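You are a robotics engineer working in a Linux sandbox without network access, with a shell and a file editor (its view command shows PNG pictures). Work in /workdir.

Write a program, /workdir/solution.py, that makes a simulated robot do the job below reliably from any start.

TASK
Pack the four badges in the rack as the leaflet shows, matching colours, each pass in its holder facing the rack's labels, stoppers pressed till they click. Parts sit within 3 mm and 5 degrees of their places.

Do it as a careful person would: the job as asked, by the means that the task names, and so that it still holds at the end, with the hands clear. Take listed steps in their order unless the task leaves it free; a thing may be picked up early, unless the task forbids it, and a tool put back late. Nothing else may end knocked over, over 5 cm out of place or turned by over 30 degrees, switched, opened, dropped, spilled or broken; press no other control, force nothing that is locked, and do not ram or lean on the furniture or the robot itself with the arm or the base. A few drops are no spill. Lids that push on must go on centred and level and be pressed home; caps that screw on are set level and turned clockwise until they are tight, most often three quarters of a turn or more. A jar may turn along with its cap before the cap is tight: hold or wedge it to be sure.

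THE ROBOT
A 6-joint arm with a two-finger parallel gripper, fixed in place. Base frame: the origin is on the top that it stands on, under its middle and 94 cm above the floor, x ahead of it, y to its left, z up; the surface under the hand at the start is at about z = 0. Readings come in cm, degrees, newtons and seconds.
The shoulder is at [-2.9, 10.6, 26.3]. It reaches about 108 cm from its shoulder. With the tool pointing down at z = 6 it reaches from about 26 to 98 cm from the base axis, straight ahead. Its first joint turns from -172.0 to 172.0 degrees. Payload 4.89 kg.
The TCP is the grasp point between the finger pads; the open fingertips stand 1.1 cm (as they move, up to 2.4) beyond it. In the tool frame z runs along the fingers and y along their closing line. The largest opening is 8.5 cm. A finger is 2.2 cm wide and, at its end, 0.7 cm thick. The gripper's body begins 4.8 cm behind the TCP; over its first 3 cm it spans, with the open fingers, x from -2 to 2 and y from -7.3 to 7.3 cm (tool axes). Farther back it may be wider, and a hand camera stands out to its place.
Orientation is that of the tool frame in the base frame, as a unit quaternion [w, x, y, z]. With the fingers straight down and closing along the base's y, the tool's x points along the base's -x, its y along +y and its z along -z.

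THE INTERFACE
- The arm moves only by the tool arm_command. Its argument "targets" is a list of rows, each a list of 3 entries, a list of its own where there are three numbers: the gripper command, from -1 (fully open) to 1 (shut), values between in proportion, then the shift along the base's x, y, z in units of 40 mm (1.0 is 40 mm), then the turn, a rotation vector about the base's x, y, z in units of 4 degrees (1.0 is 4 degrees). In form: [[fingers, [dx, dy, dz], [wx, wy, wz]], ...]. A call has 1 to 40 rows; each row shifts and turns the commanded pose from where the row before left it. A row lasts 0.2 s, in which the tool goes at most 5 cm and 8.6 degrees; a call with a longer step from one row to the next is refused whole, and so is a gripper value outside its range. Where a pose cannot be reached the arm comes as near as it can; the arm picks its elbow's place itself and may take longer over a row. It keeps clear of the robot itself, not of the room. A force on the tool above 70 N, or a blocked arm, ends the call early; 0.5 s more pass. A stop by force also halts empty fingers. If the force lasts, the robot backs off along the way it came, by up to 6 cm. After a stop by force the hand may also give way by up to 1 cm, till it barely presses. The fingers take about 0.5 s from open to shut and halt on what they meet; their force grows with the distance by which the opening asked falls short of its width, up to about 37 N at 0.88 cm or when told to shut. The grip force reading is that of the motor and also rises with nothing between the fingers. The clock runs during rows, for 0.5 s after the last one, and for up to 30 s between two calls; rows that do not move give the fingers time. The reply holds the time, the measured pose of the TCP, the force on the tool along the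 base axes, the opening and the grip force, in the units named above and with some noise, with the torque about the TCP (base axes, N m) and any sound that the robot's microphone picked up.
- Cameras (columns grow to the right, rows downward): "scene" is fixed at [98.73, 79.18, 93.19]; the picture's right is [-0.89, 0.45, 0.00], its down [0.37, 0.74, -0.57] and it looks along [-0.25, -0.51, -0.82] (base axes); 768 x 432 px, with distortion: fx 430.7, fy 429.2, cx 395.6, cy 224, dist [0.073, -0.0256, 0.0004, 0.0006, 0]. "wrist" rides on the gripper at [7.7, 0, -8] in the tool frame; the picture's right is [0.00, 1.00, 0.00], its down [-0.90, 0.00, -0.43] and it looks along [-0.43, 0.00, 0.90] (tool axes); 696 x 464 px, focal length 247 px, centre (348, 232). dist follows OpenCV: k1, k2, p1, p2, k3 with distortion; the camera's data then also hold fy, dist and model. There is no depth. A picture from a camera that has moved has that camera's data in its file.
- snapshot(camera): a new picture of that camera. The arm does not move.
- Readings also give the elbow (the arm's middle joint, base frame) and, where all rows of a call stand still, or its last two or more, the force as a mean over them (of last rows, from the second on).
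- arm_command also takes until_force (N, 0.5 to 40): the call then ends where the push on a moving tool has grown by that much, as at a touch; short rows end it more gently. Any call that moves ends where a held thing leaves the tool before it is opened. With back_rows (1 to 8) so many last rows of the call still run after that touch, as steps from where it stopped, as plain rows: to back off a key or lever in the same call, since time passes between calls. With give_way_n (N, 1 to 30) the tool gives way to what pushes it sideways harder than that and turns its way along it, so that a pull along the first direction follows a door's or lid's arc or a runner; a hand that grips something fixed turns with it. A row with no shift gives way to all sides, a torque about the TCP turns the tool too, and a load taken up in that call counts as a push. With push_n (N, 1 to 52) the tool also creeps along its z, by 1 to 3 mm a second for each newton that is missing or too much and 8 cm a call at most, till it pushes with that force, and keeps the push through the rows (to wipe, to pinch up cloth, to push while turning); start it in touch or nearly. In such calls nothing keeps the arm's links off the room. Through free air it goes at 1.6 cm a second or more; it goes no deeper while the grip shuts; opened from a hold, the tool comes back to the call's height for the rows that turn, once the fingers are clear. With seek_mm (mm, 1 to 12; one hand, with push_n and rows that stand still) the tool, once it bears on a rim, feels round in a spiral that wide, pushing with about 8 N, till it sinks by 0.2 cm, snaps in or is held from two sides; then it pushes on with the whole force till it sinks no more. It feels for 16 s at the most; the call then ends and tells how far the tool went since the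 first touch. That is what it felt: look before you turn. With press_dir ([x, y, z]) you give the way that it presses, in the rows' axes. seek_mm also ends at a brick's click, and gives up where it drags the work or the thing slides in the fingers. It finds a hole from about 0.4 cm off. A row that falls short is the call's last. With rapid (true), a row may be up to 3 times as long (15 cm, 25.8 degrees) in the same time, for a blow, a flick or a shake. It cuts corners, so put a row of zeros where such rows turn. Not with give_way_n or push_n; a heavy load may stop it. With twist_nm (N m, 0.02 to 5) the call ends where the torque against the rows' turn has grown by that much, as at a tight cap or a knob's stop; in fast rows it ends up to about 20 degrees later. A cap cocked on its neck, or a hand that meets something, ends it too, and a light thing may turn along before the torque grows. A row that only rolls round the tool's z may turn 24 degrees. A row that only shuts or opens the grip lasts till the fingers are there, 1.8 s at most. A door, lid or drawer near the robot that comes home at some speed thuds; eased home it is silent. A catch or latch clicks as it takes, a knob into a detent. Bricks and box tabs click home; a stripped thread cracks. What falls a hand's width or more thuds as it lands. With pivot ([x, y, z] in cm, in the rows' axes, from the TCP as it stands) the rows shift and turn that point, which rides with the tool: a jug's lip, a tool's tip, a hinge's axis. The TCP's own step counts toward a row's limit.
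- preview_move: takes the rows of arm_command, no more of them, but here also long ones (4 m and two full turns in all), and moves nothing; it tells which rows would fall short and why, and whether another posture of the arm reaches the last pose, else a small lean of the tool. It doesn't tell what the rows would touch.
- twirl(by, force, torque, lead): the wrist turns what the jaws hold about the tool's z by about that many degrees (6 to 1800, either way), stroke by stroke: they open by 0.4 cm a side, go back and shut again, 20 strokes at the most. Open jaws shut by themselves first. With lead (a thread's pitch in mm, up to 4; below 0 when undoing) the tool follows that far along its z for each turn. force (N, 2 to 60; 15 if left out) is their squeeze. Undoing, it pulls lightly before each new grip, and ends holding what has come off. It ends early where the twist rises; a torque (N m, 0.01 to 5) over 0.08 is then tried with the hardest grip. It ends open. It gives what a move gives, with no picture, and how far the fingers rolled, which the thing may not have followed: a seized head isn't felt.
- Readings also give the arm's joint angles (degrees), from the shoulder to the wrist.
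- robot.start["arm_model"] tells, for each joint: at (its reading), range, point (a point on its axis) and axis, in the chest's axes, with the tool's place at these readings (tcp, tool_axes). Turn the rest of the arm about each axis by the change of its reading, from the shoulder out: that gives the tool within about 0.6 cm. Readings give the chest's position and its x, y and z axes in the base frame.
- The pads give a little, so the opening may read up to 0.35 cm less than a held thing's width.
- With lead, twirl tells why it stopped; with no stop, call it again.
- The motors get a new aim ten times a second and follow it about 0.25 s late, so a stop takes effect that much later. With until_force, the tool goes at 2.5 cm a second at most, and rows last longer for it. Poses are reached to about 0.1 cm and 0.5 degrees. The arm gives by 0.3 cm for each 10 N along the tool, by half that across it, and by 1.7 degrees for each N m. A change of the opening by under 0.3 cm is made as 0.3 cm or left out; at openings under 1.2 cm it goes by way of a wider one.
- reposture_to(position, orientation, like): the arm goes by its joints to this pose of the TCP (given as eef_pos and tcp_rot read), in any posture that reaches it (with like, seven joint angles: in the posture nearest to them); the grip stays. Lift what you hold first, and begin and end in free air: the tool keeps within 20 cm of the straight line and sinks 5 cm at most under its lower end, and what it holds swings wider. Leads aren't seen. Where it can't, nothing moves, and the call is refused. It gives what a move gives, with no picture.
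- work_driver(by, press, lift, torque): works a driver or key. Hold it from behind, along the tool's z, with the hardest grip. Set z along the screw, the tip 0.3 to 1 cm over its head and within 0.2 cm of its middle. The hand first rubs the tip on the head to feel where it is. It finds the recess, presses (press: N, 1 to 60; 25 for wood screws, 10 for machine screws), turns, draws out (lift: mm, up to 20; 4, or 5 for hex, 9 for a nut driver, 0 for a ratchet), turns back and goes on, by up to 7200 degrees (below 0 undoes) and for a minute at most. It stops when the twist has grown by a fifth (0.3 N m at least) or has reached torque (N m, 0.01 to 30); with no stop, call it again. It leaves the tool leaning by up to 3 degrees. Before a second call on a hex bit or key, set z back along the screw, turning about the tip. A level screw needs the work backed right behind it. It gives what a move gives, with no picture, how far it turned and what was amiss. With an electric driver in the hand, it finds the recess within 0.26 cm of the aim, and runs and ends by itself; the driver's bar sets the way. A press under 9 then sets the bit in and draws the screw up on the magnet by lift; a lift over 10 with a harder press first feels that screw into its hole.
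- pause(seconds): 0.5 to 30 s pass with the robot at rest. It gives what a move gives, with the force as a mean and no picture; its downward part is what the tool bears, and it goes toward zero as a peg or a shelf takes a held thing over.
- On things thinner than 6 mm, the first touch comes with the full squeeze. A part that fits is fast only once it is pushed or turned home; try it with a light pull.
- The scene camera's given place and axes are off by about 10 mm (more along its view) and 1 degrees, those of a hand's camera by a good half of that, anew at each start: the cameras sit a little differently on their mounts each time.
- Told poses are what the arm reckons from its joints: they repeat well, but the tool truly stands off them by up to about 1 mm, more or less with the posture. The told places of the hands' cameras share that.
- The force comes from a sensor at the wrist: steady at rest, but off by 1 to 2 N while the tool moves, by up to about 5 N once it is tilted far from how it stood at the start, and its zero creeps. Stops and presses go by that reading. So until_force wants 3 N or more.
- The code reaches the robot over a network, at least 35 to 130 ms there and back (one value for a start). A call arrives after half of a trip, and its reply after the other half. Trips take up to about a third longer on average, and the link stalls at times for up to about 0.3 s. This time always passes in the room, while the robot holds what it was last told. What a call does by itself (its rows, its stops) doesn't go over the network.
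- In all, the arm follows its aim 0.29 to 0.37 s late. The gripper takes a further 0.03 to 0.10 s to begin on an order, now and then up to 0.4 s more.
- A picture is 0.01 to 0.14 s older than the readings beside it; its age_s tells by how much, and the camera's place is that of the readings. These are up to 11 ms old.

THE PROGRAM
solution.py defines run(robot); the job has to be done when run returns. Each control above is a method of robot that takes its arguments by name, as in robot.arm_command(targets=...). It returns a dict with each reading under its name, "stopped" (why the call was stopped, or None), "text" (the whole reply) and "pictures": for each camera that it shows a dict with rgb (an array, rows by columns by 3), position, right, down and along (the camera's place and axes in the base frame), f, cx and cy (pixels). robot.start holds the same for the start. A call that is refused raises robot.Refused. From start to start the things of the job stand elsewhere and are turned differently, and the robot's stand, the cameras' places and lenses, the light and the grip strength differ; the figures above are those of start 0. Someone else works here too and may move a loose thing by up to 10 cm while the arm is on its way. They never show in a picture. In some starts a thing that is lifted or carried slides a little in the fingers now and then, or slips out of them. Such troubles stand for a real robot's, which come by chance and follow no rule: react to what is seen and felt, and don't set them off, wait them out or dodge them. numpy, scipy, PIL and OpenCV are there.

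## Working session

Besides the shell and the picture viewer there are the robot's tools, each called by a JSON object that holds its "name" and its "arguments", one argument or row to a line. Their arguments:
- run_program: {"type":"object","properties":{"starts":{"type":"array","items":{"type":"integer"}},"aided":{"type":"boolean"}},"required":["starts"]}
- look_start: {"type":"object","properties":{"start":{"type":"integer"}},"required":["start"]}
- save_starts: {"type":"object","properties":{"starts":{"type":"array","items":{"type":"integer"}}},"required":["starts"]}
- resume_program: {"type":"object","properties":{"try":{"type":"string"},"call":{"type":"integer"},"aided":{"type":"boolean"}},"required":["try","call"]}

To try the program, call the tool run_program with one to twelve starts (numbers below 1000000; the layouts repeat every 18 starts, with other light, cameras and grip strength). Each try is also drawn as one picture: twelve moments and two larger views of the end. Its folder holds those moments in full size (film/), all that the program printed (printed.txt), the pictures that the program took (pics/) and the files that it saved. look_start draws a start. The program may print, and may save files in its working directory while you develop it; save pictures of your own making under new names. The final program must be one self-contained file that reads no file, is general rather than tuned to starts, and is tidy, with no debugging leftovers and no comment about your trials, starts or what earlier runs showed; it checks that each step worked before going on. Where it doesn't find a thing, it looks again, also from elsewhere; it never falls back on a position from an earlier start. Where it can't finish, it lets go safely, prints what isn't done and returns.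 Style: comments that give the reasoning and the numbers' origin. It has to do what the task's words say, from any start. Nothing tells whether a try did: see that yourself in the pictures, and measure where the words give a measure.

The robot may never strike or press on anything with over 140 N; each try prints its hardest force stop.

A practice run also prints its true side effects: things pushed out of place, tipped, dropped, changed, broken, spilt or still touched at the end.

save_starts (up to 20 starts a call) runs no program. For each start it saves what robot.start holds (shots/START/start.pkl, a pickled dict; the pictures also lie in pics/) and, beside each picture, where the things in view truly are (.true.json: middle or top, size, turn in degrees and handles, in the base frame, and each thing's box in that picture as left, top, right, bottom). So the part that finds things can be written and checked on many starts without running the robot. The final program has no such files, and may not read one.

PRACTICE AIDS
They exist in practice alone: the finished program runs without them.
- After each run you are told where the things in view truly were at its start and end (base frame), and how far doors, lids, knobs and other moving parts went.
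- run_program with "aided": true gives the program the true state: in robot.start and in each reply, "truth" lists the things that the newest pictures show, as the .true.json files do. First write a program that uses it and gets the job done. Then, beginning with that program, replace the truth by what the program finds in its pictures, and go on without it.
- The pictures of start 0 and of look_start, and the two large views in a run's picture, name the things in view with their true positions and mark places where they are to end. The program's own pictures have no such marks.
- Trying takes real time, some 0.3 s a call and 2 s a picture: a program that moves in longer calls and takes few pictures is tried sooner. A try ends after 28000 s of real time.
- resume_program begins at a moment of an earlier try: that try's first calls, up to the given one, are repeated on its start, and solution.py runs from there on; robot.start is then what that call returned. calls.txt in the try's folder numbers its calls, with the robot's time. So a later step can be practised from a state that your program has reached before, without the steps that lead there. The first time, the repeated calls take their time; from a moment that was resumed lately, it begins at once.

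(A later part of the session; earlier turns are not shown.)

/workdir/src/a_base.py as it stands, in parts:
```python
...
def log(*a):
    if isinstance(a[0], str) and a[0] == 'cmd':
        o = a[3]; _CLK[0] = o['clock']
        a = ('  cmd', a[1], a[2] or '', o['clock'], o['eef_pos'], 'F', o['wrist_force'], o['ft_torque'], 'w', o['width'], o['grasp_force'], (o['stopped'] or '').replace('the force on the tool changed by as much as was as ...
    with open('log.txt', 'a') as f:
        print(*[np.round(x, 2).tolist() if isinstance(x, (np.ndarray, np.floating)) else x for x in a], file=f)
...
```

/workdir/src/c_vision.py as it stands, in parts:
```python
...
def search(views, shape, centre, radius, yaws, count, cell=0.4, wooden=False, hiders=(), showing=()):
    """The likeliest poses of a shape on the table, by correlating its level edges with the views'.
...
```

{"name": "run_program", "arguments": {
  "starts": [0,1,2,4,5,6],
  "aided": true
}}

```text
start 0: the program ran to its end; ended at 932 s after 293 calls; force stops 0; side effects: pack sleeve on the floor; picture: runs/034_start0/film.png
truly, at the start (base frame, cm): clear badge sleeve middle [78.4, -9.5, 6.8], turned 91.0 degrees; orange lanyard bundle middle [62.5, 59.4, 6.2], turned 97.0 degrees; visitor pass middle [71.5, 48.5, 5.3], turned 87.0 degrees; clear badge sleeve middle [78.1, 1.1, 6.8], turned 91.0 degrees; black lanyard bundle middle [70.9, 60.4, 6.2], turned 97.0 degrees; staff pass middle [65.5, 48.8, 5.3], turned 87.0 degrees; clear badge sleeve middle [70.8, -9.7, 6.8], turned 91.0 degrees; blue lanyard bundle middle [61.4, 69.0, 6.2], turned 97.0 degrees; contractor pass middle [71.1, 40.9, 5.3], turned 87.0 degrees; clear badge sleeve middle [70.5, 0.9, 6.8], turned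 91.0 degrees; green lanyard bundle middle [69.8, 69.9, 6.2], turned 97.0 degrees; press pass middle [65.3, 41.2, 5.3], turned 87.0 degrees; sleeve stopper middle [58.9, 48.8, 0.9], turned -118.0 degrees; sleeve stopper middle [52.9, 3.4, 0.9], turned 103.0 degrees; sleeve stopper middle [60.2, 23.7, 0.9], turned -83.0 degrees; sleeve stopper middle [70.1, 18.6, 0.9], turned 31.0 degrees
truly, at the end (base frame, cm): clear badge sleeve middle [53.6, -39.6, -92.9], turned -160.0 degrees; orange lanyard bundle middle [62.5, 59.4, 6.2], turned 97.0 degrees; visitor pass middle [71.5, 48.5, 5.3], turned 87.0 degrees; clear badge sleeve middle [80.1, 24.7, 7.0], turned 90.0 degrees; black lanyard bundle middle [70.9, 60.4, 6.2], turned 97.0 degrees; staff pass middle [65.5, 48.8, 5.3], turned 87.0 degrees; clear badge sleeve middle [80.1, 35.2, 7.0], turned 90.0 degrees; blue lanyard bundle middle [61.4, 69.0, 6.2], turned 97.0 degrees; contractor pass middle [71.1, 40.9, 5.3], turned 87.0 degrees; clear badge sleeve middle [80.1, 45.6, 7.0], turned 90.0 degrees; green lanyard bundle middle [69.8, 69.9, 6.2], turned 97.0 degrees; press pass middle [65.3, 41.2, 5.3], turned 87.0 degrees; sleeve stopper middle [58.9, 48.8, 0.9], turned -118.0 degrees; sleeve stopper middle [52.9, 3.4, 0.9], turned 103.0 degrees; sleeve stopper middle [60.2, 23.7, 0.9], turned -83.0 degrees; sleeve stopper middle [70.1, 18.6, 0.9], turned 31.0 degrees
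Setback: a part slipped out of the fingers
Setback: the grip read 0.0 cm
Setback: a move was refused: row 1 steps farther than a row can; nothing moved
Setback: a sleeve has fallen where it can't be found or gripped
Setback: a move was refused: row 1 steps farther than a row can; nothing moved
Setback: a sleeve has fallen where it can't be found or gripped
Setback: a move was refused: row 1 steps farther than a row can; nothing moved
Setback: a move was refused: row 1 steps farther than a row can; nothing moved
too many tries at one part
Not done: badge 1 of 4 lacks its sleeve, bundle, pass, stopper
Not done: badge 2 of 4 lacks its bundle, pass, stopper
Not done: badge 3 of 4 lacks its bundle, pass, stopper
Not done: badge 4 of 4 lacks its bundle, pass, stopper

start 1: the program ran to its end; ended at 1249 s after 499 calls; force stops 0; side effects: none; picture: runs/034_start1/film.png
truly, at the start (base frame, cm): clear badge sleeve middle [69.7, -20.5, 6.8], turned 64.0 degrees; orange lanyard bundle middle [82.3, 47.5, 6.2], turned 96.0 degrees; visitor pass middle [65.9, 25.2, 5.3], turned 89.0 degrees; clear badge sleeve middle [74.4, -11.0, 6.8], turned 64.0 degrees; black lanyard bundle middle [90.6, 48.5, 6.2], turned 96.0 degrees; staff pass middle [59.9, 25.3, 5.3], turned 89.0 degrees; clear badge sleeve middle [62.9, -17.1, 6.8], turned 64.0 degrees; blue lanyard bundle middle [81.2, 57.1, 6.2], turned 96.0 degrees; contractor pass middle [65.7, 17.6, 5.3], turned 89.0 degrees; clear badge sleeve middle [67.6, -7.6, 6.8], turned 64.0 degrees; green lanyard bundle middle [89.5, 58.0, 6.2], turned 96.0 degrees; press pass middle [60.0, 17.7, 5.3], turned 89.0 degrees; sleeve stopper middle [77.1, 16.9, 0.9], turned -115.0 degrees; sleeve stopper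 middle [95.2, 7.2, 0.9], turned -112.0 degrees; sleeve stopper middle [63.7, 5.3, 0.9], turned -82.0 degrees; sleeve stopper middle [74.9, 5.1, 0.9], turned 33.0 degrees
truly, at the end (base frame, cm): clear badge sleeve middle [85.1, 14.8, 7.0], turned 90.0 degrees; orange lanyard bundle middle [85.1, 4.4, 6.7], turned 90.0 degrees; visitor pass middle [65.9, 25.2, 5.3], turned 89.0 degrees; clear badge sleeve middle [85.1, 4.3, 7.0], turned 90.0 degrees; black lanyard bundle middle [85.2, 14.8, 6.7], turned 90.0 degrees; staff pass middle [59.9, 25.3, 5.3], turned 89.0 degrees; clear badge sleeve middle [85.1, 35.6, 7.0], turned 90.0 degrees; blue lanyard bundle middle [85.1, 25.2, 6.7], turned 90.0 degrees; contractor pass middle [65.7, 17.6, 5.3], turned 89.0 degrees; clear badge sleeve middle [85.1, 25.2, 7.0], turned 90.0 degrees; green lanyard bundle middle [70.2, -21.9, 1.7], turned -128.0 degrees; press pass middle [60.0, 17.7, 5.3], turned 89.0 degrees; sleeve stopper middle [77.1, 16.9, 0.9], turned -115.0 degrees; sleeve stopper middle [95.2, 7.2, 0.9], turned -112.0 degrees; sleeve stopper middle [63.7, 5.3, 0.9], turned -82.0 degrees; sleeve stopper middle [74.9, 5.1, 0.9], turned 33.0 degrees
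Setback: a part slipped out of the fingers
Setback: a part slipped out of the fingers
Setback: a move was refused: row 1 steps farther than a row can; nothing moved
Setback: a bundle has fallen where it can't be found or gripped
Setback: the grip read 4.92 cm
Setback: a move was refused: row 1 steps farther than a row can; nothing moved
Setback: a bundle has fallen where it can't be found or gripped
Setback: the grip read 0.0 cm
too many tries at one part
Not done: badge 1 of 4 lacks its pass, stopper
Not done: badge 2 of 4 lacks its pass, stopper
Not done: badge 3 of 4 lacks its pass, stopper
Not done: badge 4 of 4 lacks its bundle, pass, stopper

start 2: the program ran to its end; ended at 607 s after 257 calls; force stops 0; side effects: none; picture: runs/034_start2/film.png
truly, at the start (base frame, cm): clear badge sleeve middle [103.5, 6.9, 6.8], turned 115.0 degrees; orange lanyard bundle middle [52.4, 59.2, 6.2], turned 155.0 degrees; visitor pass middle [59.7, 40.2, 5.3], turned 136.0 degrees; clear badge sleeve middle [99.0, 16.5, 6.8], turned 115.0 degrees; black lanyard bundle middle [56.0, 66.7, 6.2], turned 155.0 degrees; staff pass middle [55.5, 35.9, 5.3], turned 136.0 degrees; clear badge sleeve middle [96.7, 3.7, 6.8], turned 115.0 degrees; blue lanyard bundle middle [43.7, 63.3, 6.2], turned 155.0 degrees; contractor pass middle [65.1, 34.9, 5.3], turned 136.0 degrees; clear badge sleeve middle [92.2, 13.3, 6.8], turned 115.0 degrees; green lanyard bundle middle [47.3, 70.9, 6.2], turned 155.0 degrees; press pass middle [61.1, 30.8, 5.3], turned 136.0 degrees; sleeve stopper middle [73.4, 12.1, 0.9], turned -94.0 degrees; sleeve stopper middle [79.2, 2.3, 0.9], turned 41.0 degrees; sleeve stopper middle [68.9, 25.9, 0.9], turned -173.0 degrees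; sleeve stopper middle [60.9, 17.9, 0.9], turned -20.0 degrees
truly, at the end (base frame, cm): clear badge sleeve middle [63.3, 50.0, 7.0], turned 135.0 degrees; orange lanyard bundle middle [85.4, 27.9, 6.7], turned 135.0 degrees; visitor pass middle [59.7, 40.2, 5.3], turned 136.0 degrees; clear badge sleeve middle [70.7, 42.7, 7.0], turned 135.0 degrees; black lanyard bundle middle [78.1, 35.3, 6.7], turned 135.0 degrees; staff pass middle [55.5, 35.9, 5.3], turned 136.0 degrees; clear badge sleeve middle [78.0, 35.3, 7.0], turned 135.0 degrees; blue lanyard bundle middle [70.5, 42.8, 6.7], turned 135.0 degrees; contractor pass middle [65.1, 34.9, 5.3], turned 136.0 degrees; clear badge sleeve middle [85.4, 27.9, 7.0], turned 135.0 degrees; green lanyard bundle middle [63.4, 50.1, 6.7], turned 135.0 degrees; press pass middle [61.1, 30.8, 5.3], turned 136.0 degrees; sleeve stopper middle [73.4, 12.1, 0.9], turned -94.0 degrees; sleeve stopper middle [79.2, 2.3, 0.9], turned 41.0 degrees; sleeve stopper middle [68.9, 25.9, 0.9], turned -173.0 degrees; sleeve stopper middle [60.9, 17.9, 0.9], turned -20.0 degrees
Setback: a part slipped out of the fingers
Setback: a part slipped out of the fingers
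test over
Not done: badge 1 of 4 lacks its pass, stopper
Not done: badge 2 of 4 lacks its pass, stopper
Not done: badge 3 of 4 lacks its pass, stopper
Not done: badge 4 of 4 lacks its pass, stopper

start 4: the program ran to its end; ended at 406 s after 177 calls; force stops 0; side effects: none; picture: runs/034_start4/film.png
truly, at the start (base frame, cm): clear badge sleeve middle [92.2, -14.4, 6.8], turned 157.0 degrees; orange lanyard bundle middle [15.7, -40.4, 6.2], turned 166.0 degrees; visitor pass middle [27.7, -32.0, 5.3], turned -180.0 degrees; clear badge sleeve middle [82.4, -10.2, 6.8], turned 157.0 degrees; black lanyard bundle middle [17.8, -32.2, 6.2], turned 166.0 degrees; staff pass middle [27.7, -38.0, 5.3], turned -180.0 degrees; clear badge sleeve middle [89.2, -21.4, 6.8], turned 157.0 degrees; blue lanyard bundle middle [6.4, -38.0, 6.2], turned 166.0 degrees; contractor pass middle [35.3, -32.0, 5.3], turned -180.0 degrees; clear badge sleeve middle [79.4, -17.2, 6.8], turned 157.0 degrees; green lanyard bundle middle [8.5, -29.8, 6.2], turned 166.0 degrees; press pass middle [35.3, -37.8, 5.3], turned -180.0 degrees; sleeve stopper middle [59.7, -36.2, 0.9], turned -20.0 degrees; sleeve stopper middle [85.1, -37.8, 0.9], turned 131.0 degrees; sleeve stopper middle [72.6, -34.6, 0.9], turned 36.0 degrees; sleeve stopper middle [48.8, -32.9, 0.9], turned -12.0 degrees
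truly, at the end (base frame, cm): clear badge sleeve middle [29.5, -19.9, 7.0], turned -180.0 degrees; orange lanyard bundle middle [15.7, -40.3, 6.2], turned 165.0 degrees; visitor pass middle [27.7, -32.0, 5.3], turned -180.0 degrees; clear badge sleeve middle [50.2, -19.9, 7.0], turned 180.0 degrees; black lanyard bundle middle [17.8, -32.2, 6.2], turned 165.0 degrees; staff pass middle [27.7, -38.0, 5.3], turned -180.0 degrees; clear badge sleeve middle [39.8, -19.9, 7.0], turned -180.0 degrees; blue lanyard bundle middle [6.4, -37.9, 6.2], turned 166.0 degrees; contractor pass middle [35.3, -32.0, 5.3], turned -180.0 degrees; clear badge sleeve middle [60.6, -19.9, 7.0], turned -180.0 degrees; green lanyard bundle middle [29.4, -19.8, 6.7], turned -180.0 degrees; press pass middle [35.3, -37.8, 5.3], turned -180.0 degrees; sleeve stopper middle [59.7, -36.2, 0.9], turned -20.0 degrees; sleeve stopper middle [85.1, -37.8, 0.9], turned 131.0 degrees; sleeve stopper middle [72.6, -34.6, 0.9], turned 36.0 degrees; sleeve stopper middle [48.8, -32.9, 0.9], turned -12.0 degrees
Setback: a part slipped out of the fingers
Setback: a part slipped out of the fingers
test over
Not done: badge 1 of 4 lacks its bundle, pass, stopper
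Not done: badge 2 of 4 lacks its bundle, pass, stopper
Not done: badge 3 of 4 lacks its bundle, pass, stopper
Not done: badge 4 of 4 lacks its pass, stopper

start 5: the program ran to its end; ended at 1098 s after 285 calls; force stops 0; side effects: none; picture: runs/034_start5/film.png
truly, at the start (base frame, cm): clear badge sleeve middle [64.8, -58.4, 6.8], turned 70.0 degrees; orange lanyard bundle middle [98.3, 4.7, 6.2], turned 74.0 degrees; visitor pass middle [89.8, -3.8, 5.3], turned 64.0 degrees; clear badge sleeve middle [68.4, -48.5, 6.8], turned 70.0 degrees; black lanyard bundle middle [106.4, 2.4, 6.2], turned 74.0 degrees; staff pass middle [84.4, -1.2, 5.3], turned 64.0 degrees; clear badge sleeve middle [57.6, -55.8, 6.8], turned 70.0 degrees; blue lanyard bundle middle [100.9, 13.9, 6.2], turned 74.0 degrees; contractor pass middle [86.5, -10.6, 5.3], turned 64.0 degrees; clear badge sleeve middle [61.2, -45.9, 6.8], turned 70.0 degrees; green lanyard bundle middle [109.0, 11.7, 6.2], turned 74.0 degrees; press pass middle [81.3, -8.1, 5.3], turned 64.0 degrees; sleeve stopper middle [59.8, -17.9, 0.9], turned 83.0 degrees; sleeve stopper middle [44.9, -31.2, 0.9], turned 59.0 degrees; sleeve stopper middle [77.0, 1.1, 0.9], turned -122.0 degrees; sleeve stopper middle [72.6, -15.7, 0.9], turned -175.0 degrees
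truly, at the end (base frame, cm): clear badge sleeve middle [92.1, -21.1, 7.0], turned 45.0 degrees; orange lanyard bundle middle [98.3, 4.7, 6.2], turned 74.0 degrees; clear badge sleeve middle [88.5, -38.1, 4.2], turned -156.0 degrees; black lanyard bundle middle [106.4, 2.4, 6.2], turned 74.0 degrees; staff pass middle [84.4, -1.2, 5.3], turned 64.0 degrees; clear badge sleeve middle [77.5, -35.8, 7.0], turned 45.0 degrees; blue lanyard bundle middle [100.9, 13.9, 6.2], turned 74.0 degrees; contractor pass middle [86.5, -10.6, 5.3], turned 64.0 degrees; clear badge sleeve middle [84.8, -28.5, 7.0], turned 45.0 degrees; green lanyard bundle middle [109.0, 11.7, 6.2], turned 74.0 degrees; press pass middle [81.3, -8.1, 5.3], turned 64.0 degrees; sleeve stopper middle [59.8, -17.9, 0.9], turned 83.0 degrees; sleeve stopper middle [44.9, -31.2, 0.9], turned 59.0 degrees; sleeve stopper middle [77.0, 1.1, 0.9], turned -122.0 degrees; sleeve stopper middle [72.6, -15.7, 0.9], turned -175.0 degrees; sleeve stand middle [63.0, -52.1, 1.4], turned 70.0 degrees
Setback: a part slipped out of the fingers
Setback: a sleeve has fallen where it can't be found or gripped
Setback: a sleeve has fallen where it can't be found or gripped
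Setback: a sleeve has fallen where it can't be found or gripped
Setback: a sleeve has fallen where it can't be found or gripped
Setback: a sleeve has fallen where it can't be found or gripped
Setback: a sleeve has fallen where it can't be found or gripped
Setback: a sleeve has fallen where it can't be found or gripped
too many tries at one part
Not done: badge 1 of 4 lacks its bundle, pass, stopper
Not done: badge 2 of 4 lacks its bundle, pass, stopper
Not done: badge 3 of 4 lacks its bundle, pass, stopper
Not done: badge 4 of 4 lacks its sleeve, bundle, pass, stopper

start 6: the program ran to its end; ended at 554 s after 241 calls; force stops 0; side effects: none; picture: runs/034_start6/film.png
truly, at the start (base frame, cm): clear badge sleeve middle [73.0, -14.2, 6.8], turned 90.0 degrees; orange lanyard bundle middle [66.4, 54.5, 6.2], turned 103.0 degrees; visitor pass middle [58.6, 38.8, 5.3], turned 54.0 degrees; clear badge sleeve middle [73.0, -3.6, 6.8], turned 90.0 degrees; black lanyard bundle middle [74.6, 56.4, 6.2], turned 103.0 degrees; staff pass middle [53.7, 42.2, 5.3], turned 54.0 degrees; clear badge sleeve middle [65.4, -14.2, 6.8], turned 90.0 degrees; blue lanyard bundle middle [64.3, 63.9, 6.2], turned 103.0 degrees; contractor pass middle [54.2, 32.6, 5.3], turned 54.0 degrees; clear badge sleeve middle [65.4, -3.6, 6.8], turned 90.0 degrees; green lanyard bundle middle [72.5, 65.7, 6.2], turned 103.0 degrees; press pass middle [49.5, 35.9, 5.3], turned 54.0 degrees; sleeve stopper middle [60.3, 22.1, 0.9], turned 128.0 degrees; sleeve stopper middle [54.3, -7.9, 0.9], turned 3.0 degrees; sleeve stopper middle [50.7, 4.8, 0.9], turned -92.0 degrees; sleeve stopper middle [90.0, -4.3, 0.9], turned 38.0 degrees
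truly, at the end (base frame, cm): clear badge sleeve middle [75.2, 9.4, 7.0], turned 90.0 degrees; orange lanyard bundle middle [75.1, 9.6, 6.7], turned 90.0 degrees; visitor pass middle [58.6, 38.8, 5.3], turned 54.0 degrees; clear badge sleeve middle [75.2, 19.7, 7.0], turned 90.0 degrees; black lanyard bundle middle [75.1, 19.6, 6.7], turned 90.0 degrees; staff pass middle [53.7, 42.2, 5.3], turned 54.0 degrees; clear badge sleeve middle [75.2, 30.2, 7.0], turned 90.0 degrees; blue lanyard bundle middle [75.1, 30.1, 6.7], turned 90.0 degrees; contractor pass middle [54.2, 32.6, 5.3], turned 54.0 degrees; clear badge sleeve middle [75.1, 40.6, 7.0], turned 90.0 degrees; green lanyard bundle middle [74.9, 40.4, 6.7], turned 90.0 degrees; press pass middle [49.5, 35.9, 5.3], turned 54.0 degrees; sleeve stopper middle [60.3, 22.1, 0.9], turned 128.0 degrees; sleeve stopper middle [54.3, -7.9, 0.9], turned 3.0 degrees; sleeve stopper middle [50.7, 4.8, 0.9], turned -92.0 degrees; sleeve stopper middle [90.0, -4.3, 0.9], turned 38.0 degrees
Setback: a part slipped out of the fingers
Setback: a part slipped out of the fingers
test over
Not done: badge 1 of 4 lacks its pass, stopper
Not done: badge 2 of 4 lacks its pass, stopper
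Not done: badge 3 of 4 lacks its pass, stopper
Not done: badge 4 of 4 lacks its pass, stopper
```

```bash
cd /workdir; cat > dev/lr.py <<'E'
import sys,re,glob
for dd in sorted(glob.glob(f'/workdir/runs/{sys.argv[1]}*')):
  print('#',dd.split('/')[-1]); tr=''
  for l in open(dd+'/log.txt'):
    l=l.strip().replace(', ',','); l=re.sub(r'(?<![0-9])0\.','.',l); l=re.sub(r'(\.\d\d)\d+',r'\1',l)
    if l.startswith('! tracked'): tr=l[10:].split(' z ')[0]
    elif l.startswith('TRUE tracked'): print('  trk',tr,re.search(r'off .*',l)[0]); tr=''
    elif l.startswith(('! let fall','! picks','== stand up','== take stray','! landed','! set down','TRUE set','TROUBLE','! setback','! gauge','! insert')): print(' ',l[:130])
    elif l.startswith('in slot') and float(l.split()[3])>0.3: print(' ',l)
E
python dev/lr.py 034
```

```text
# 034_start0
  ! let fall at 2 7 [79.73,-2.86,26.11]
  trk 6 .3 [79.71,14.37,5.62] off [-.89,-.04,-10.39] yaw 98.3 tilt 0 [1.2,12.8]
  trk 10 .27 [73.67,.2,3.74] off [-24.42,1.49,7.34] yaw -2.4 tilt 0 [1.2,12.8]
  trk 14 .27 [73.68,.22,3.73] off [-24.4,1.39,7.34] yaw -2.4 tilt 0 [1.2,12.8]
  ! setback a part slipped out of the fingers
  ! picks 8
  == stand up sleeve [60.19,1.92,.0] True grasp [.0,-1.04,11.01] lean 60.0
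  trk 6 .28 [75.06,-9.62,3.45] off [-34.13,6.43,-3.17] yaw 2.1 tilt 0 [1.2,12.8]
  trk 10 .24 [75.06,-9.68,3.34] off [-34.22,6.29,-3.13] yaw 2.3 tilt 0 [1.2,12.8]
  ! setback a move was refused: row 1 steps farther than a row can; nothing moved
  trk 6 .32 [79.37,13.64,7.45] off [11.05,-1.0,.23] yaw 178.5 tilt 0 [1.2,12.8]
  trk 10 .23 [82.27,25.16,7.21] off [-.5,2.16,.28] yaw -177.7 tilt 0 [1.2,12.8]
  trk 21 .21 [73.85,-8.99,3.72] off [-33.35,-1.71,8.35] yaw -3.5 tilt 0 [1.2,12.8]
  ! setback a sleeve has fallen where it can't be found or gripped
  ! setback a move was refused: row 1 steps farther than a row can; nothing moved
  trk 6 .29 [79.54,14.61,6.29] off [1.8,1.2,-9.9] yaw -101.7 tilt 0 [1.2,12.8]
  trk 10 .26 [79.42,13.8,7.59] off [-10.88,-.74,-.81] yaw -1.6 tilt 0 [1.2,12.8]
  trk 14 .25 [79.42,13.8,7.54] off [-10.88,-.76,-.84] yaw -1.8 tilt 0 [1.2,12.8]
  trk 25 .22 [45.65,24.39,5.24] off [13.97,31.32,3.64] yaw -77.4 tilt 0 [1.2,12.8]
  ! setback a sleeve has fallen where it can't be found or gripped
  ! setback a move was refused: row 1 steps farther than a row can; nothing moved
  trk 6 .28 [74.73,-9.43,4.15] off [-33.27,-9.4,2.53] yaw 4.3 tilt 0 [1.2,12.8]
  trk 10 .24 [80.68,15.08,8.41] off [.2,-1.82,-9.56] yaw 71.2 tilt 0 [1.2,12.8]
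  ! setback a move was refused: row 1 steps farther than a row can; nothing moved
  TROUBLE too many tries at one part
# 034_start1
  ! let fall at 4 4 [74.32,-11.03,17.59]
  in slot? (5.3,-3.8) .58 1 1
  ! setback a part slipped out of the fingers
  ! let fall at 7 11 [85.57,40.48,29.64]
  trk 5 .48 [86.04,50.46,3.37] off [-.01,-.03,.17] yaw 179.5 tilt 90 [2.8,4.1]
  trk 8 .44 [86.07,50.47,3.35] off [-.01,-.05,.13] yaw 179.8 tilt 90 [2.8,4.1]
  ! setback a part slipped out of the fingers
  ! picks 30
  == stand up bundle [63.33,-17.39,1.1] True grasp [.0,1.37,7.13] lean 110.0
  ! set down -.11
  TRUE set green lanyard bundle off [-.07,.01,.17] yaw -1.8 tilt 37 [.8,10.1]
  trk 6 .46 [57.96,-14.89,1.73] off [.09,-.17,-.04] yaw -179.5 tilt 108 [-.4,4.1]
  trk 10 .42 [58.01,-14.92,1.75] off [.1,-.16,.02] yaw -179.8 tilt 108 [-.4,4.1]
  ! picks 15
  == stand up bundle [70.21,-20.77,1.1] True grasp [.0,1.26,9.08] lean 100.0
  ! set down 1.44
  TRUE set green lanyard bundle off [.08,.5,-.1] yaw -1.3 tilt 37 [2.4,11.6]
  trk 6 .25 [67.79,-21.21,3.45] off [2.84,-.35,1.65] yaw 89.7 tilt 86 [2.4,4.3]
  ! setback a move was refused: row 1 steps farther than a row can; nothing moved
  in slot? (-4.8,-4.2) .32 .04 .26
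  trk 6 .29 [67.18,-20.84,4.02] off [2.15,-.74,1.57] yaw 91.7 tilt 86 [2.4,4.3]
  trk 10 .27 [66.97,-20.87,3.86] off [1.92,-.8,1.67] yaw 91.2 tilt 86 [2.4,4.3]
  ! setback a bundle has fallen where it can't be found or gripped
  ! picks 55
  == stand up bundle [69.09,-20.25,1.1] True grasp [.0,-1.26,7.98] lean 80.0
  trk 6 .42 [63.77,-17.4,3.46] off [-.02,-.05,-.03] yaw .7 tilt 87 [2.3,4.5]
  trk 10 .39 [63.74,-17.39,3.41] off [-.02,-.01,-.06] yaw 1.1 tilt 87 [2.3,4.5]
  ! picks 4
  == stand up bundle [67.72,-19.96,1.1] True grasp [.0,1.37,8.26] lean 70.0
  ! set down .25
  TRUE set green lanyard bundle off [-.03,.05,-.17] yaw -2.4 tilt 36 [.8,10.3]
  trk 6 .26 [64.94,-20.04,3.13] off [2.85,-.26,1.5] yaw 92.7 tilt 85 [2.3,4.4]
  trk 10 .24 [64.55,-19.85,3.71] off [2.18,-.86,1.74] yaw 89.1 tilt 85 [2.3,4.4]
  ! setback a move was refused: row 1 steps farther than a row can; nothing moved
  trk 6 .29 [64.53,-19.8,3.55] off [2.21,-.62,1.69] yaw 89.1 tilt 85 [2.3,4.4]
  trk 10 .25 [64.5,-19.74,3.44] off [2.19,-.51,1.62] yaw 89.9 tilt 85 [2.3,4.4]
  ! setback a bundle has fallen where it can't be found or gripped
  ! picks 10
  == stand up bundle [70.03,41.16,.65] False grasp [.0,-1.26,1.38] lean 100.0
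  in slot? (4.8,-4.2) .33 0 .0
  trk 6 .38 [61.24,-14.68,3.36] off [-.17,-.04,-.08] yaw -.4 tilt 86 [2.3,4.4]
  trk 10 .35 [61.28,-14.67,3.33] off [-.13,-.02,-.05] yaw -.6 tilt 86 [2.3,4.4]
  ! picks 38
  == stand up bundle [64.45,-17.5,1.1] True grasp [.0,1.37,8.26] lean 70.0
  ! set down .05
  TRUE set green lanyard bundle off [.02,.07,-.06] yaw -.8 tilt 37 [.8,10.0]
  trk 6 .43 [70.03,-21.91,1.64] off [.12,.09,.1] yaw 1.0 tilt 106 [-.4,3.7]
  trk 10 .41 [70.03,-21.94,1.73] off [.14,.0,.11] yaw .2 tilt 106 [-.4,3.7]
  TROUBLE too many tries at one part
# 034_start2
  ! let fall at 4 4 [97.33,7.07,17.77]
  in slot? (-5.3,-3.8) .45 1 1
  ! setback a part slipped out of the fingers
  ! let fall at 4 4 [56.05,66.86,17.09]
  in slot? (4.8,4.2) .32 -.88 .52
  in slot? (-4.8,-4.2) .52 -1.57 .8
  ! setback a part slipped out of the fingers
  TROUBLE test over
# 034_start4
  ! let fall at 4 4 [89.02,-21.84,17.57]
  in slot? (-5.3,3.8) .6 1 1
  ! setback a part slipped out of the fingers
  ! let fall at 4 4 [8.94,-30.04,17.23]
  in slot? (4.8,-4.2) .41 -1.63 .83
  ! setback a part slipped out of the fingers
  TROUBLE test over
# 034_start5
  ! let fall at 5 10 [81.99,-37.05,26.47]
  in slot? (5.3,-3.8) .34 1 1
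  trk 6 .64 [88.48,-38.07,4.22] off [.02,-.03,.0] yaw -79.9 tilt 90 [.0,8.4]
  trk 10 .67 [88.49,-38.07,4.18] off [-.02,-.04,-.0] yaw -84.8 tilt 90 [.0,8.4]
  ! setback a part slipped out of the fingers
  ! picks 0
  ! picks 0
  trk 5 .7 [88.49,-38.08,4.29] off [.09,-.03,-.0] yaw -89.0 tilt 90 [.0,8.4]
  trk 9 .7 [88.48,-38.08,4.23] off [.03,-.02,.01] yaw -88.3 tilt 90 [.0,8.4]
  ! setback a sleeve has fallen where it can't be found or gripped
  ! picks 0
  trk 5 .7 [88.5,-38.06,4.31] off [.11,-.04,-.01] yaw -88.0 tilt 90 [.0,8.4]
  trk 9 .71 [88.49,-38.07,4.23] off [.03,-.03,-.01] yaw -86.4 tilt 90 [.0,8.4]
  ! setback a sleeve has fallen where it can't be found or gripped
  ! picks 0
  trk 5 .7 [88.49,-38.08,4.28] off [.08,-.03,.0] yaw -87.7 tilt 90 [.0,8.4]
  trk 9 .69 [88.49,-38.08,4.23] off [.03,-.02,.0] yaw -84.1 tilt 90 [.0,8.4]
  ! setback a sleeve has fallen where it can't be found or gripped
  ! picks 0
  trk 5 .69 [88.51,-38.08,4.27] off [.07,-.02,-.02] yaw -86.8 tilt 90 [.0,8.4]
  trk 9 .7 [88.5,-38.07,4.21] off [.01,-.03,-.01] yaw -84.6 tilt 90 [.0,8.4]
  ! setback a sleeve has fallen where it can't be found or gripped
  ! picks 0
  trk 5 .7 [88.49,-38.07,4.29] off [.09,-.04,-.01] yaw -90.3 tilt 90 [.0,8.4]
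  trk 9 .7 [88.5,-38.06,4.22] off [.02,-.04,-.01] yaw -85.4 tilt 90 [.0,8.4]
  ! setback a sleeve has fallen where it can't be found or gripped
  ! picks 0
  trk 5 .7 [88.48,-38.08,4.18] off [-.02,-.03,.01] yaw -86.5 tilt 90 [.0,8.4]
  trk 9 .69 [88.49,-38.07,4.17] off [-.03,-.03,-.0] yaw -88.5 tilt 90 [.0,8.4]
  ! setback a sleeve has fallen where it can't be found or gripped
  ! picks 0
  trk 5 .71 [88.5,-38.07,4.28] off [.08,-.03,-.01] yaw -88.6 tilt 90 [.0,8.4]
  trk 9 .71 [88.5,-38.07,4.23] off [.02,-.03,-.01] yaw -81.0 tilt 90 [.0,8.4]
  ! setback a sleeve has fallen where it can't be found or gripped
  TROUBLE too many tries at one part
# 034_start6
  ! let fall at 4 4 [73.27,-14.33,17.59]
  in slot? (-5.3,-3.8) .51 1 1
  ! setback a part slipped out of the fingers
  ! gauge .76
  ! let fall at 4 4 [72.85,64.94,17.36]
  in slot? (4.8,-4.2) .49 -.62 .4
  ! setback a part slipped out of the fingers
  TROUBLE test over
```

```bash
cd /workdir; ls; wc -l src/*.py; cat build.py; cat src/a_base.py
```

```text
build.py
data
dev
pics
runs
shots
solution.py
src
start0
v
   143 src/a_base.py
   128 src/b_shapes.py
   402 src/c_vision.py
   123 src/d_reach.py
   101 src/dd_fallen.py
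   115 src/e_arm.py
   416 src/f_kit.py
   568 src/g_pack.py
  1996 total
import glob,re,sys
def build(debug=True,extra=''):
    t=''.join(open(f).read() for f in sorted(glob.glob('/workdir/src/*.py')))
    if not debug:
        t=re.sub(r'(?ms)^[ \t]*#DBG\{\n.*?^[ \t]*#DBG\}\n','',t)
        t=''.join(l for l in t.splitlines(True) if '#DBG' not in l)
    return t+extra
if __name__=='__main__':
    extra=open(sys.argv[2]).read() if len(sys.argv)>2 else ''
    open('/workdir/solution.py','w').write(build(sys.argv[1]!='final',extra))
"""Packs four badges: sleeves, lanyard bundles, passes and stoppers, in the leaflet's order.

Lengths are in cm and angles in degrees; a pose is a 4 x 4 matrix in the base frame, and the
table top is z = 0.  Each thing's own frame has x along its width, y towards its front and its
origin in the middle of its foot.
"""
import collections
import contextlib
import functools
import itertools

import cv2
import numpy as np
from scipy import fft
from scipy.spatial.transform import Rotation

UP = np.array([0.0, 0.0, 1.0])


class Trouble(Exception):
    """A step did not work; the text says what was seen or felt."""


class Lost(Trouble):
    """A part has left the fingers, or is not where they went for it."""


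class Stuck(Exception):
    """The job can't be finished; the text says why."""


# ---------------------------------------------------------------------------------- poses

def shift(x=0.0, y=0.0, z=0.0):
    pose = np.eye(4)
    pose[:3, 3] = x, y, z
    return pose


def turn(x=0.0, y=0.0, z=0.0):
    """The pose that turns by this rotation vector."""
    pose = np.eye(4)
    pose[:3, :3] = cv2.Rodrigues(np.radians([x, y, z]).astype(float))[0]
    return pose


def flat(x, y, yaw):
    """A thing that stands on the table."""
    return shift(x, y) @ turn(z=yaw)


def inv(pose):
    back = np.eye(4)
    back[:3, :3] = pose[:3, :3].T
    back[:3, 3] = -pose[:3, 3] @ pose[:3, :3]
    return back


def apply(pose, points):
    return np.asarray(points, float) @ pose[:3, :3].T + pose[:3, 3]


def yaw_of(pose):
    return np.degrees(np.arctan2(pose[1, 0], pose[0, 0]))


def step_between(a, b):
    """The shift and the rotation vector, in base axes, that take pose a to pose b."""
    return b[:3, 3] - a[:3, 3], Rotation.from_matrix(b[:3, :3] @ a[:3, :3].T).as_rotvec(degrees=True)


def gap(a, b):
    """How far two poses are apart: (cm, degrees)."""
    return tuple(np.linalg.norm(part) for part in step_between(a, b))


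def between(a, b, t):
    move, spin = step_between(a, b)
    pose = turn(*spin * t) @ a
    pose[:3, 3] = a[:3, 3] + move * t
    return pose


def raised(pose, z):
    return shift(z=z) @ pose


def unit(vectors):
    return vectors / (np.linalg.norm(vectors, axis=-1, keepdims=True) + 1e-12)


def above(tool, distance):
    """The tool drawn back, as steeply up as the plane of its pads allows."""
    return shift(*distance * unit(UP - tool[2, 1] * tool[:3, 1])) @ tool


def pose_of(position, columns):
    pose = shift(*position)
    u, _, v = np.linalg.svd(np.array(columns, float).T)
    pose[:3, :3] = u @ v
    return pose


# Fingers straight down, closing along y; the camera is then on the -x side and looks towards +x.
DOWN = np.diag([-1.0, 1.0, -1.0, 1.0])
#DBG{
import pickle, time
_LOG = []; _N = [0]; _TRUTH = [None]; _TAG = ['']
def log(*a):
    if isinstance(a[0], str) and a[0] == 'cmd':
        o = a[3]; _CLK[0] = o['clock']
        a = ('  cmd', a[1], a[2] or '', o['clock'], o['eef_pos'], 'F', o['wrist_force'], o['ft_torque'], 'w', o['width'], o['grasp_force'], (o['stopped'] or '').replace('the force on the tool changed by as much as was asked; the commanded pose now lies on the row\'s line, as far along as the tool got', 'touch'), o.get('heard', ''))
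    with open('log.txt', 'a') as f:
        print(*[np.round(x, 2).tolist() if isinstance(x, (np.ndarray, np.floating)) else x for x in a], file=f)
_CLK = [0]
def keep(view, shot):
    view.number = _N[0]; _N[0] += 1; _TRUTH[0] = shot.get('truth'); view.truth = _TRUTH[0]
    pic = dict(shot['pictures']['wrist']); pic['rgb'] = cv2.imencode('.png', pic['rgb'])[1]
    pickle.dump(dict(picture=pic, width=view.opening, truth=view.truth, mount=view.mount.true, tag=_TAG[0], state=state()), open('v%03d.pkl' % view.number, 'wb'))
    log('look', view.number, _TAG[0], view.tool[:3, 3])
    return view
_HELD = []; _P = [None]; _LAST = [None]
def in_hand(arm):
    if _HELD and arm.reply.get('truth'):
        _TRUTH[0] = arm.reply['truth']; pose = arm.pose @ inv(_HELD[1]); T = tparts(_HELD[0]); c = apply(pose, (0, 0, _HELD[2] / 2))
        if T:
            t = min(T, key=lambda t: np.linalg.norm(t[1][:3, 3] - c))[0]; off = apply(inv(pose), t['centre']) - (0, 0, _HELD[2] / 2)
            if _LAST[0] is not None and (np.abs(off - _LAST[0])[[0, 2]].max() > 0.25): log('! hand', _CLK[0], arm.pose[2, 3].round(), off, 'tilt', t['tilt'], t['foot_top_z'], 'w', arm.opening, arm.reply['stopped'] or '', arm.reply.get('heard', ''))
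            _LAST[0] = off
    else: _LAST[0] = None
def state():
    if _P[0] is None: return None
    k = _P[0].kit
    return dict(rack=k.rack, leaflet=k.leaflet, stands={K.name: (s.pose, dict(s.parts)) for K, s in k.stands.items()}, stoppers=list(k.stoppers), strays=[(s.kind.name, s.colour, s.pose) for s in k.strays], packed=list(k.packed), labels=k.labels, grasp=_P[0].grasp)
def xyy(T): return np.array([T[0, 3], T[1, 3], yaw_of(T)])
def tparts(kind):
    return [(t, shift(*t['centre'])) for t in _TRUTH[0] or [] if [k for k in ('stopper', 'sleeve', 'bundle', 'pass') if k in t['name']][0] == kind]
def tcheck(label, kind, pose, height):
    c = apply(pose, (0, 0, height / 2)); T = tparts(kind)
    if T:
        t = min(T, key=lambda t: np.linalg.norm(t[1][:3, 3] - c))[0]
        log('TRUE', label, t['name'], 'off', apply(inv(pose), t['centre']) - (0, 0, height / 2), 'yaw', round(float((t['yaw'] + 180 - yaw_of(pose) + 180) % 360 - 180), 1), 'tilt', t['tilt'], t['foot_top_z'])
#DBG}
```

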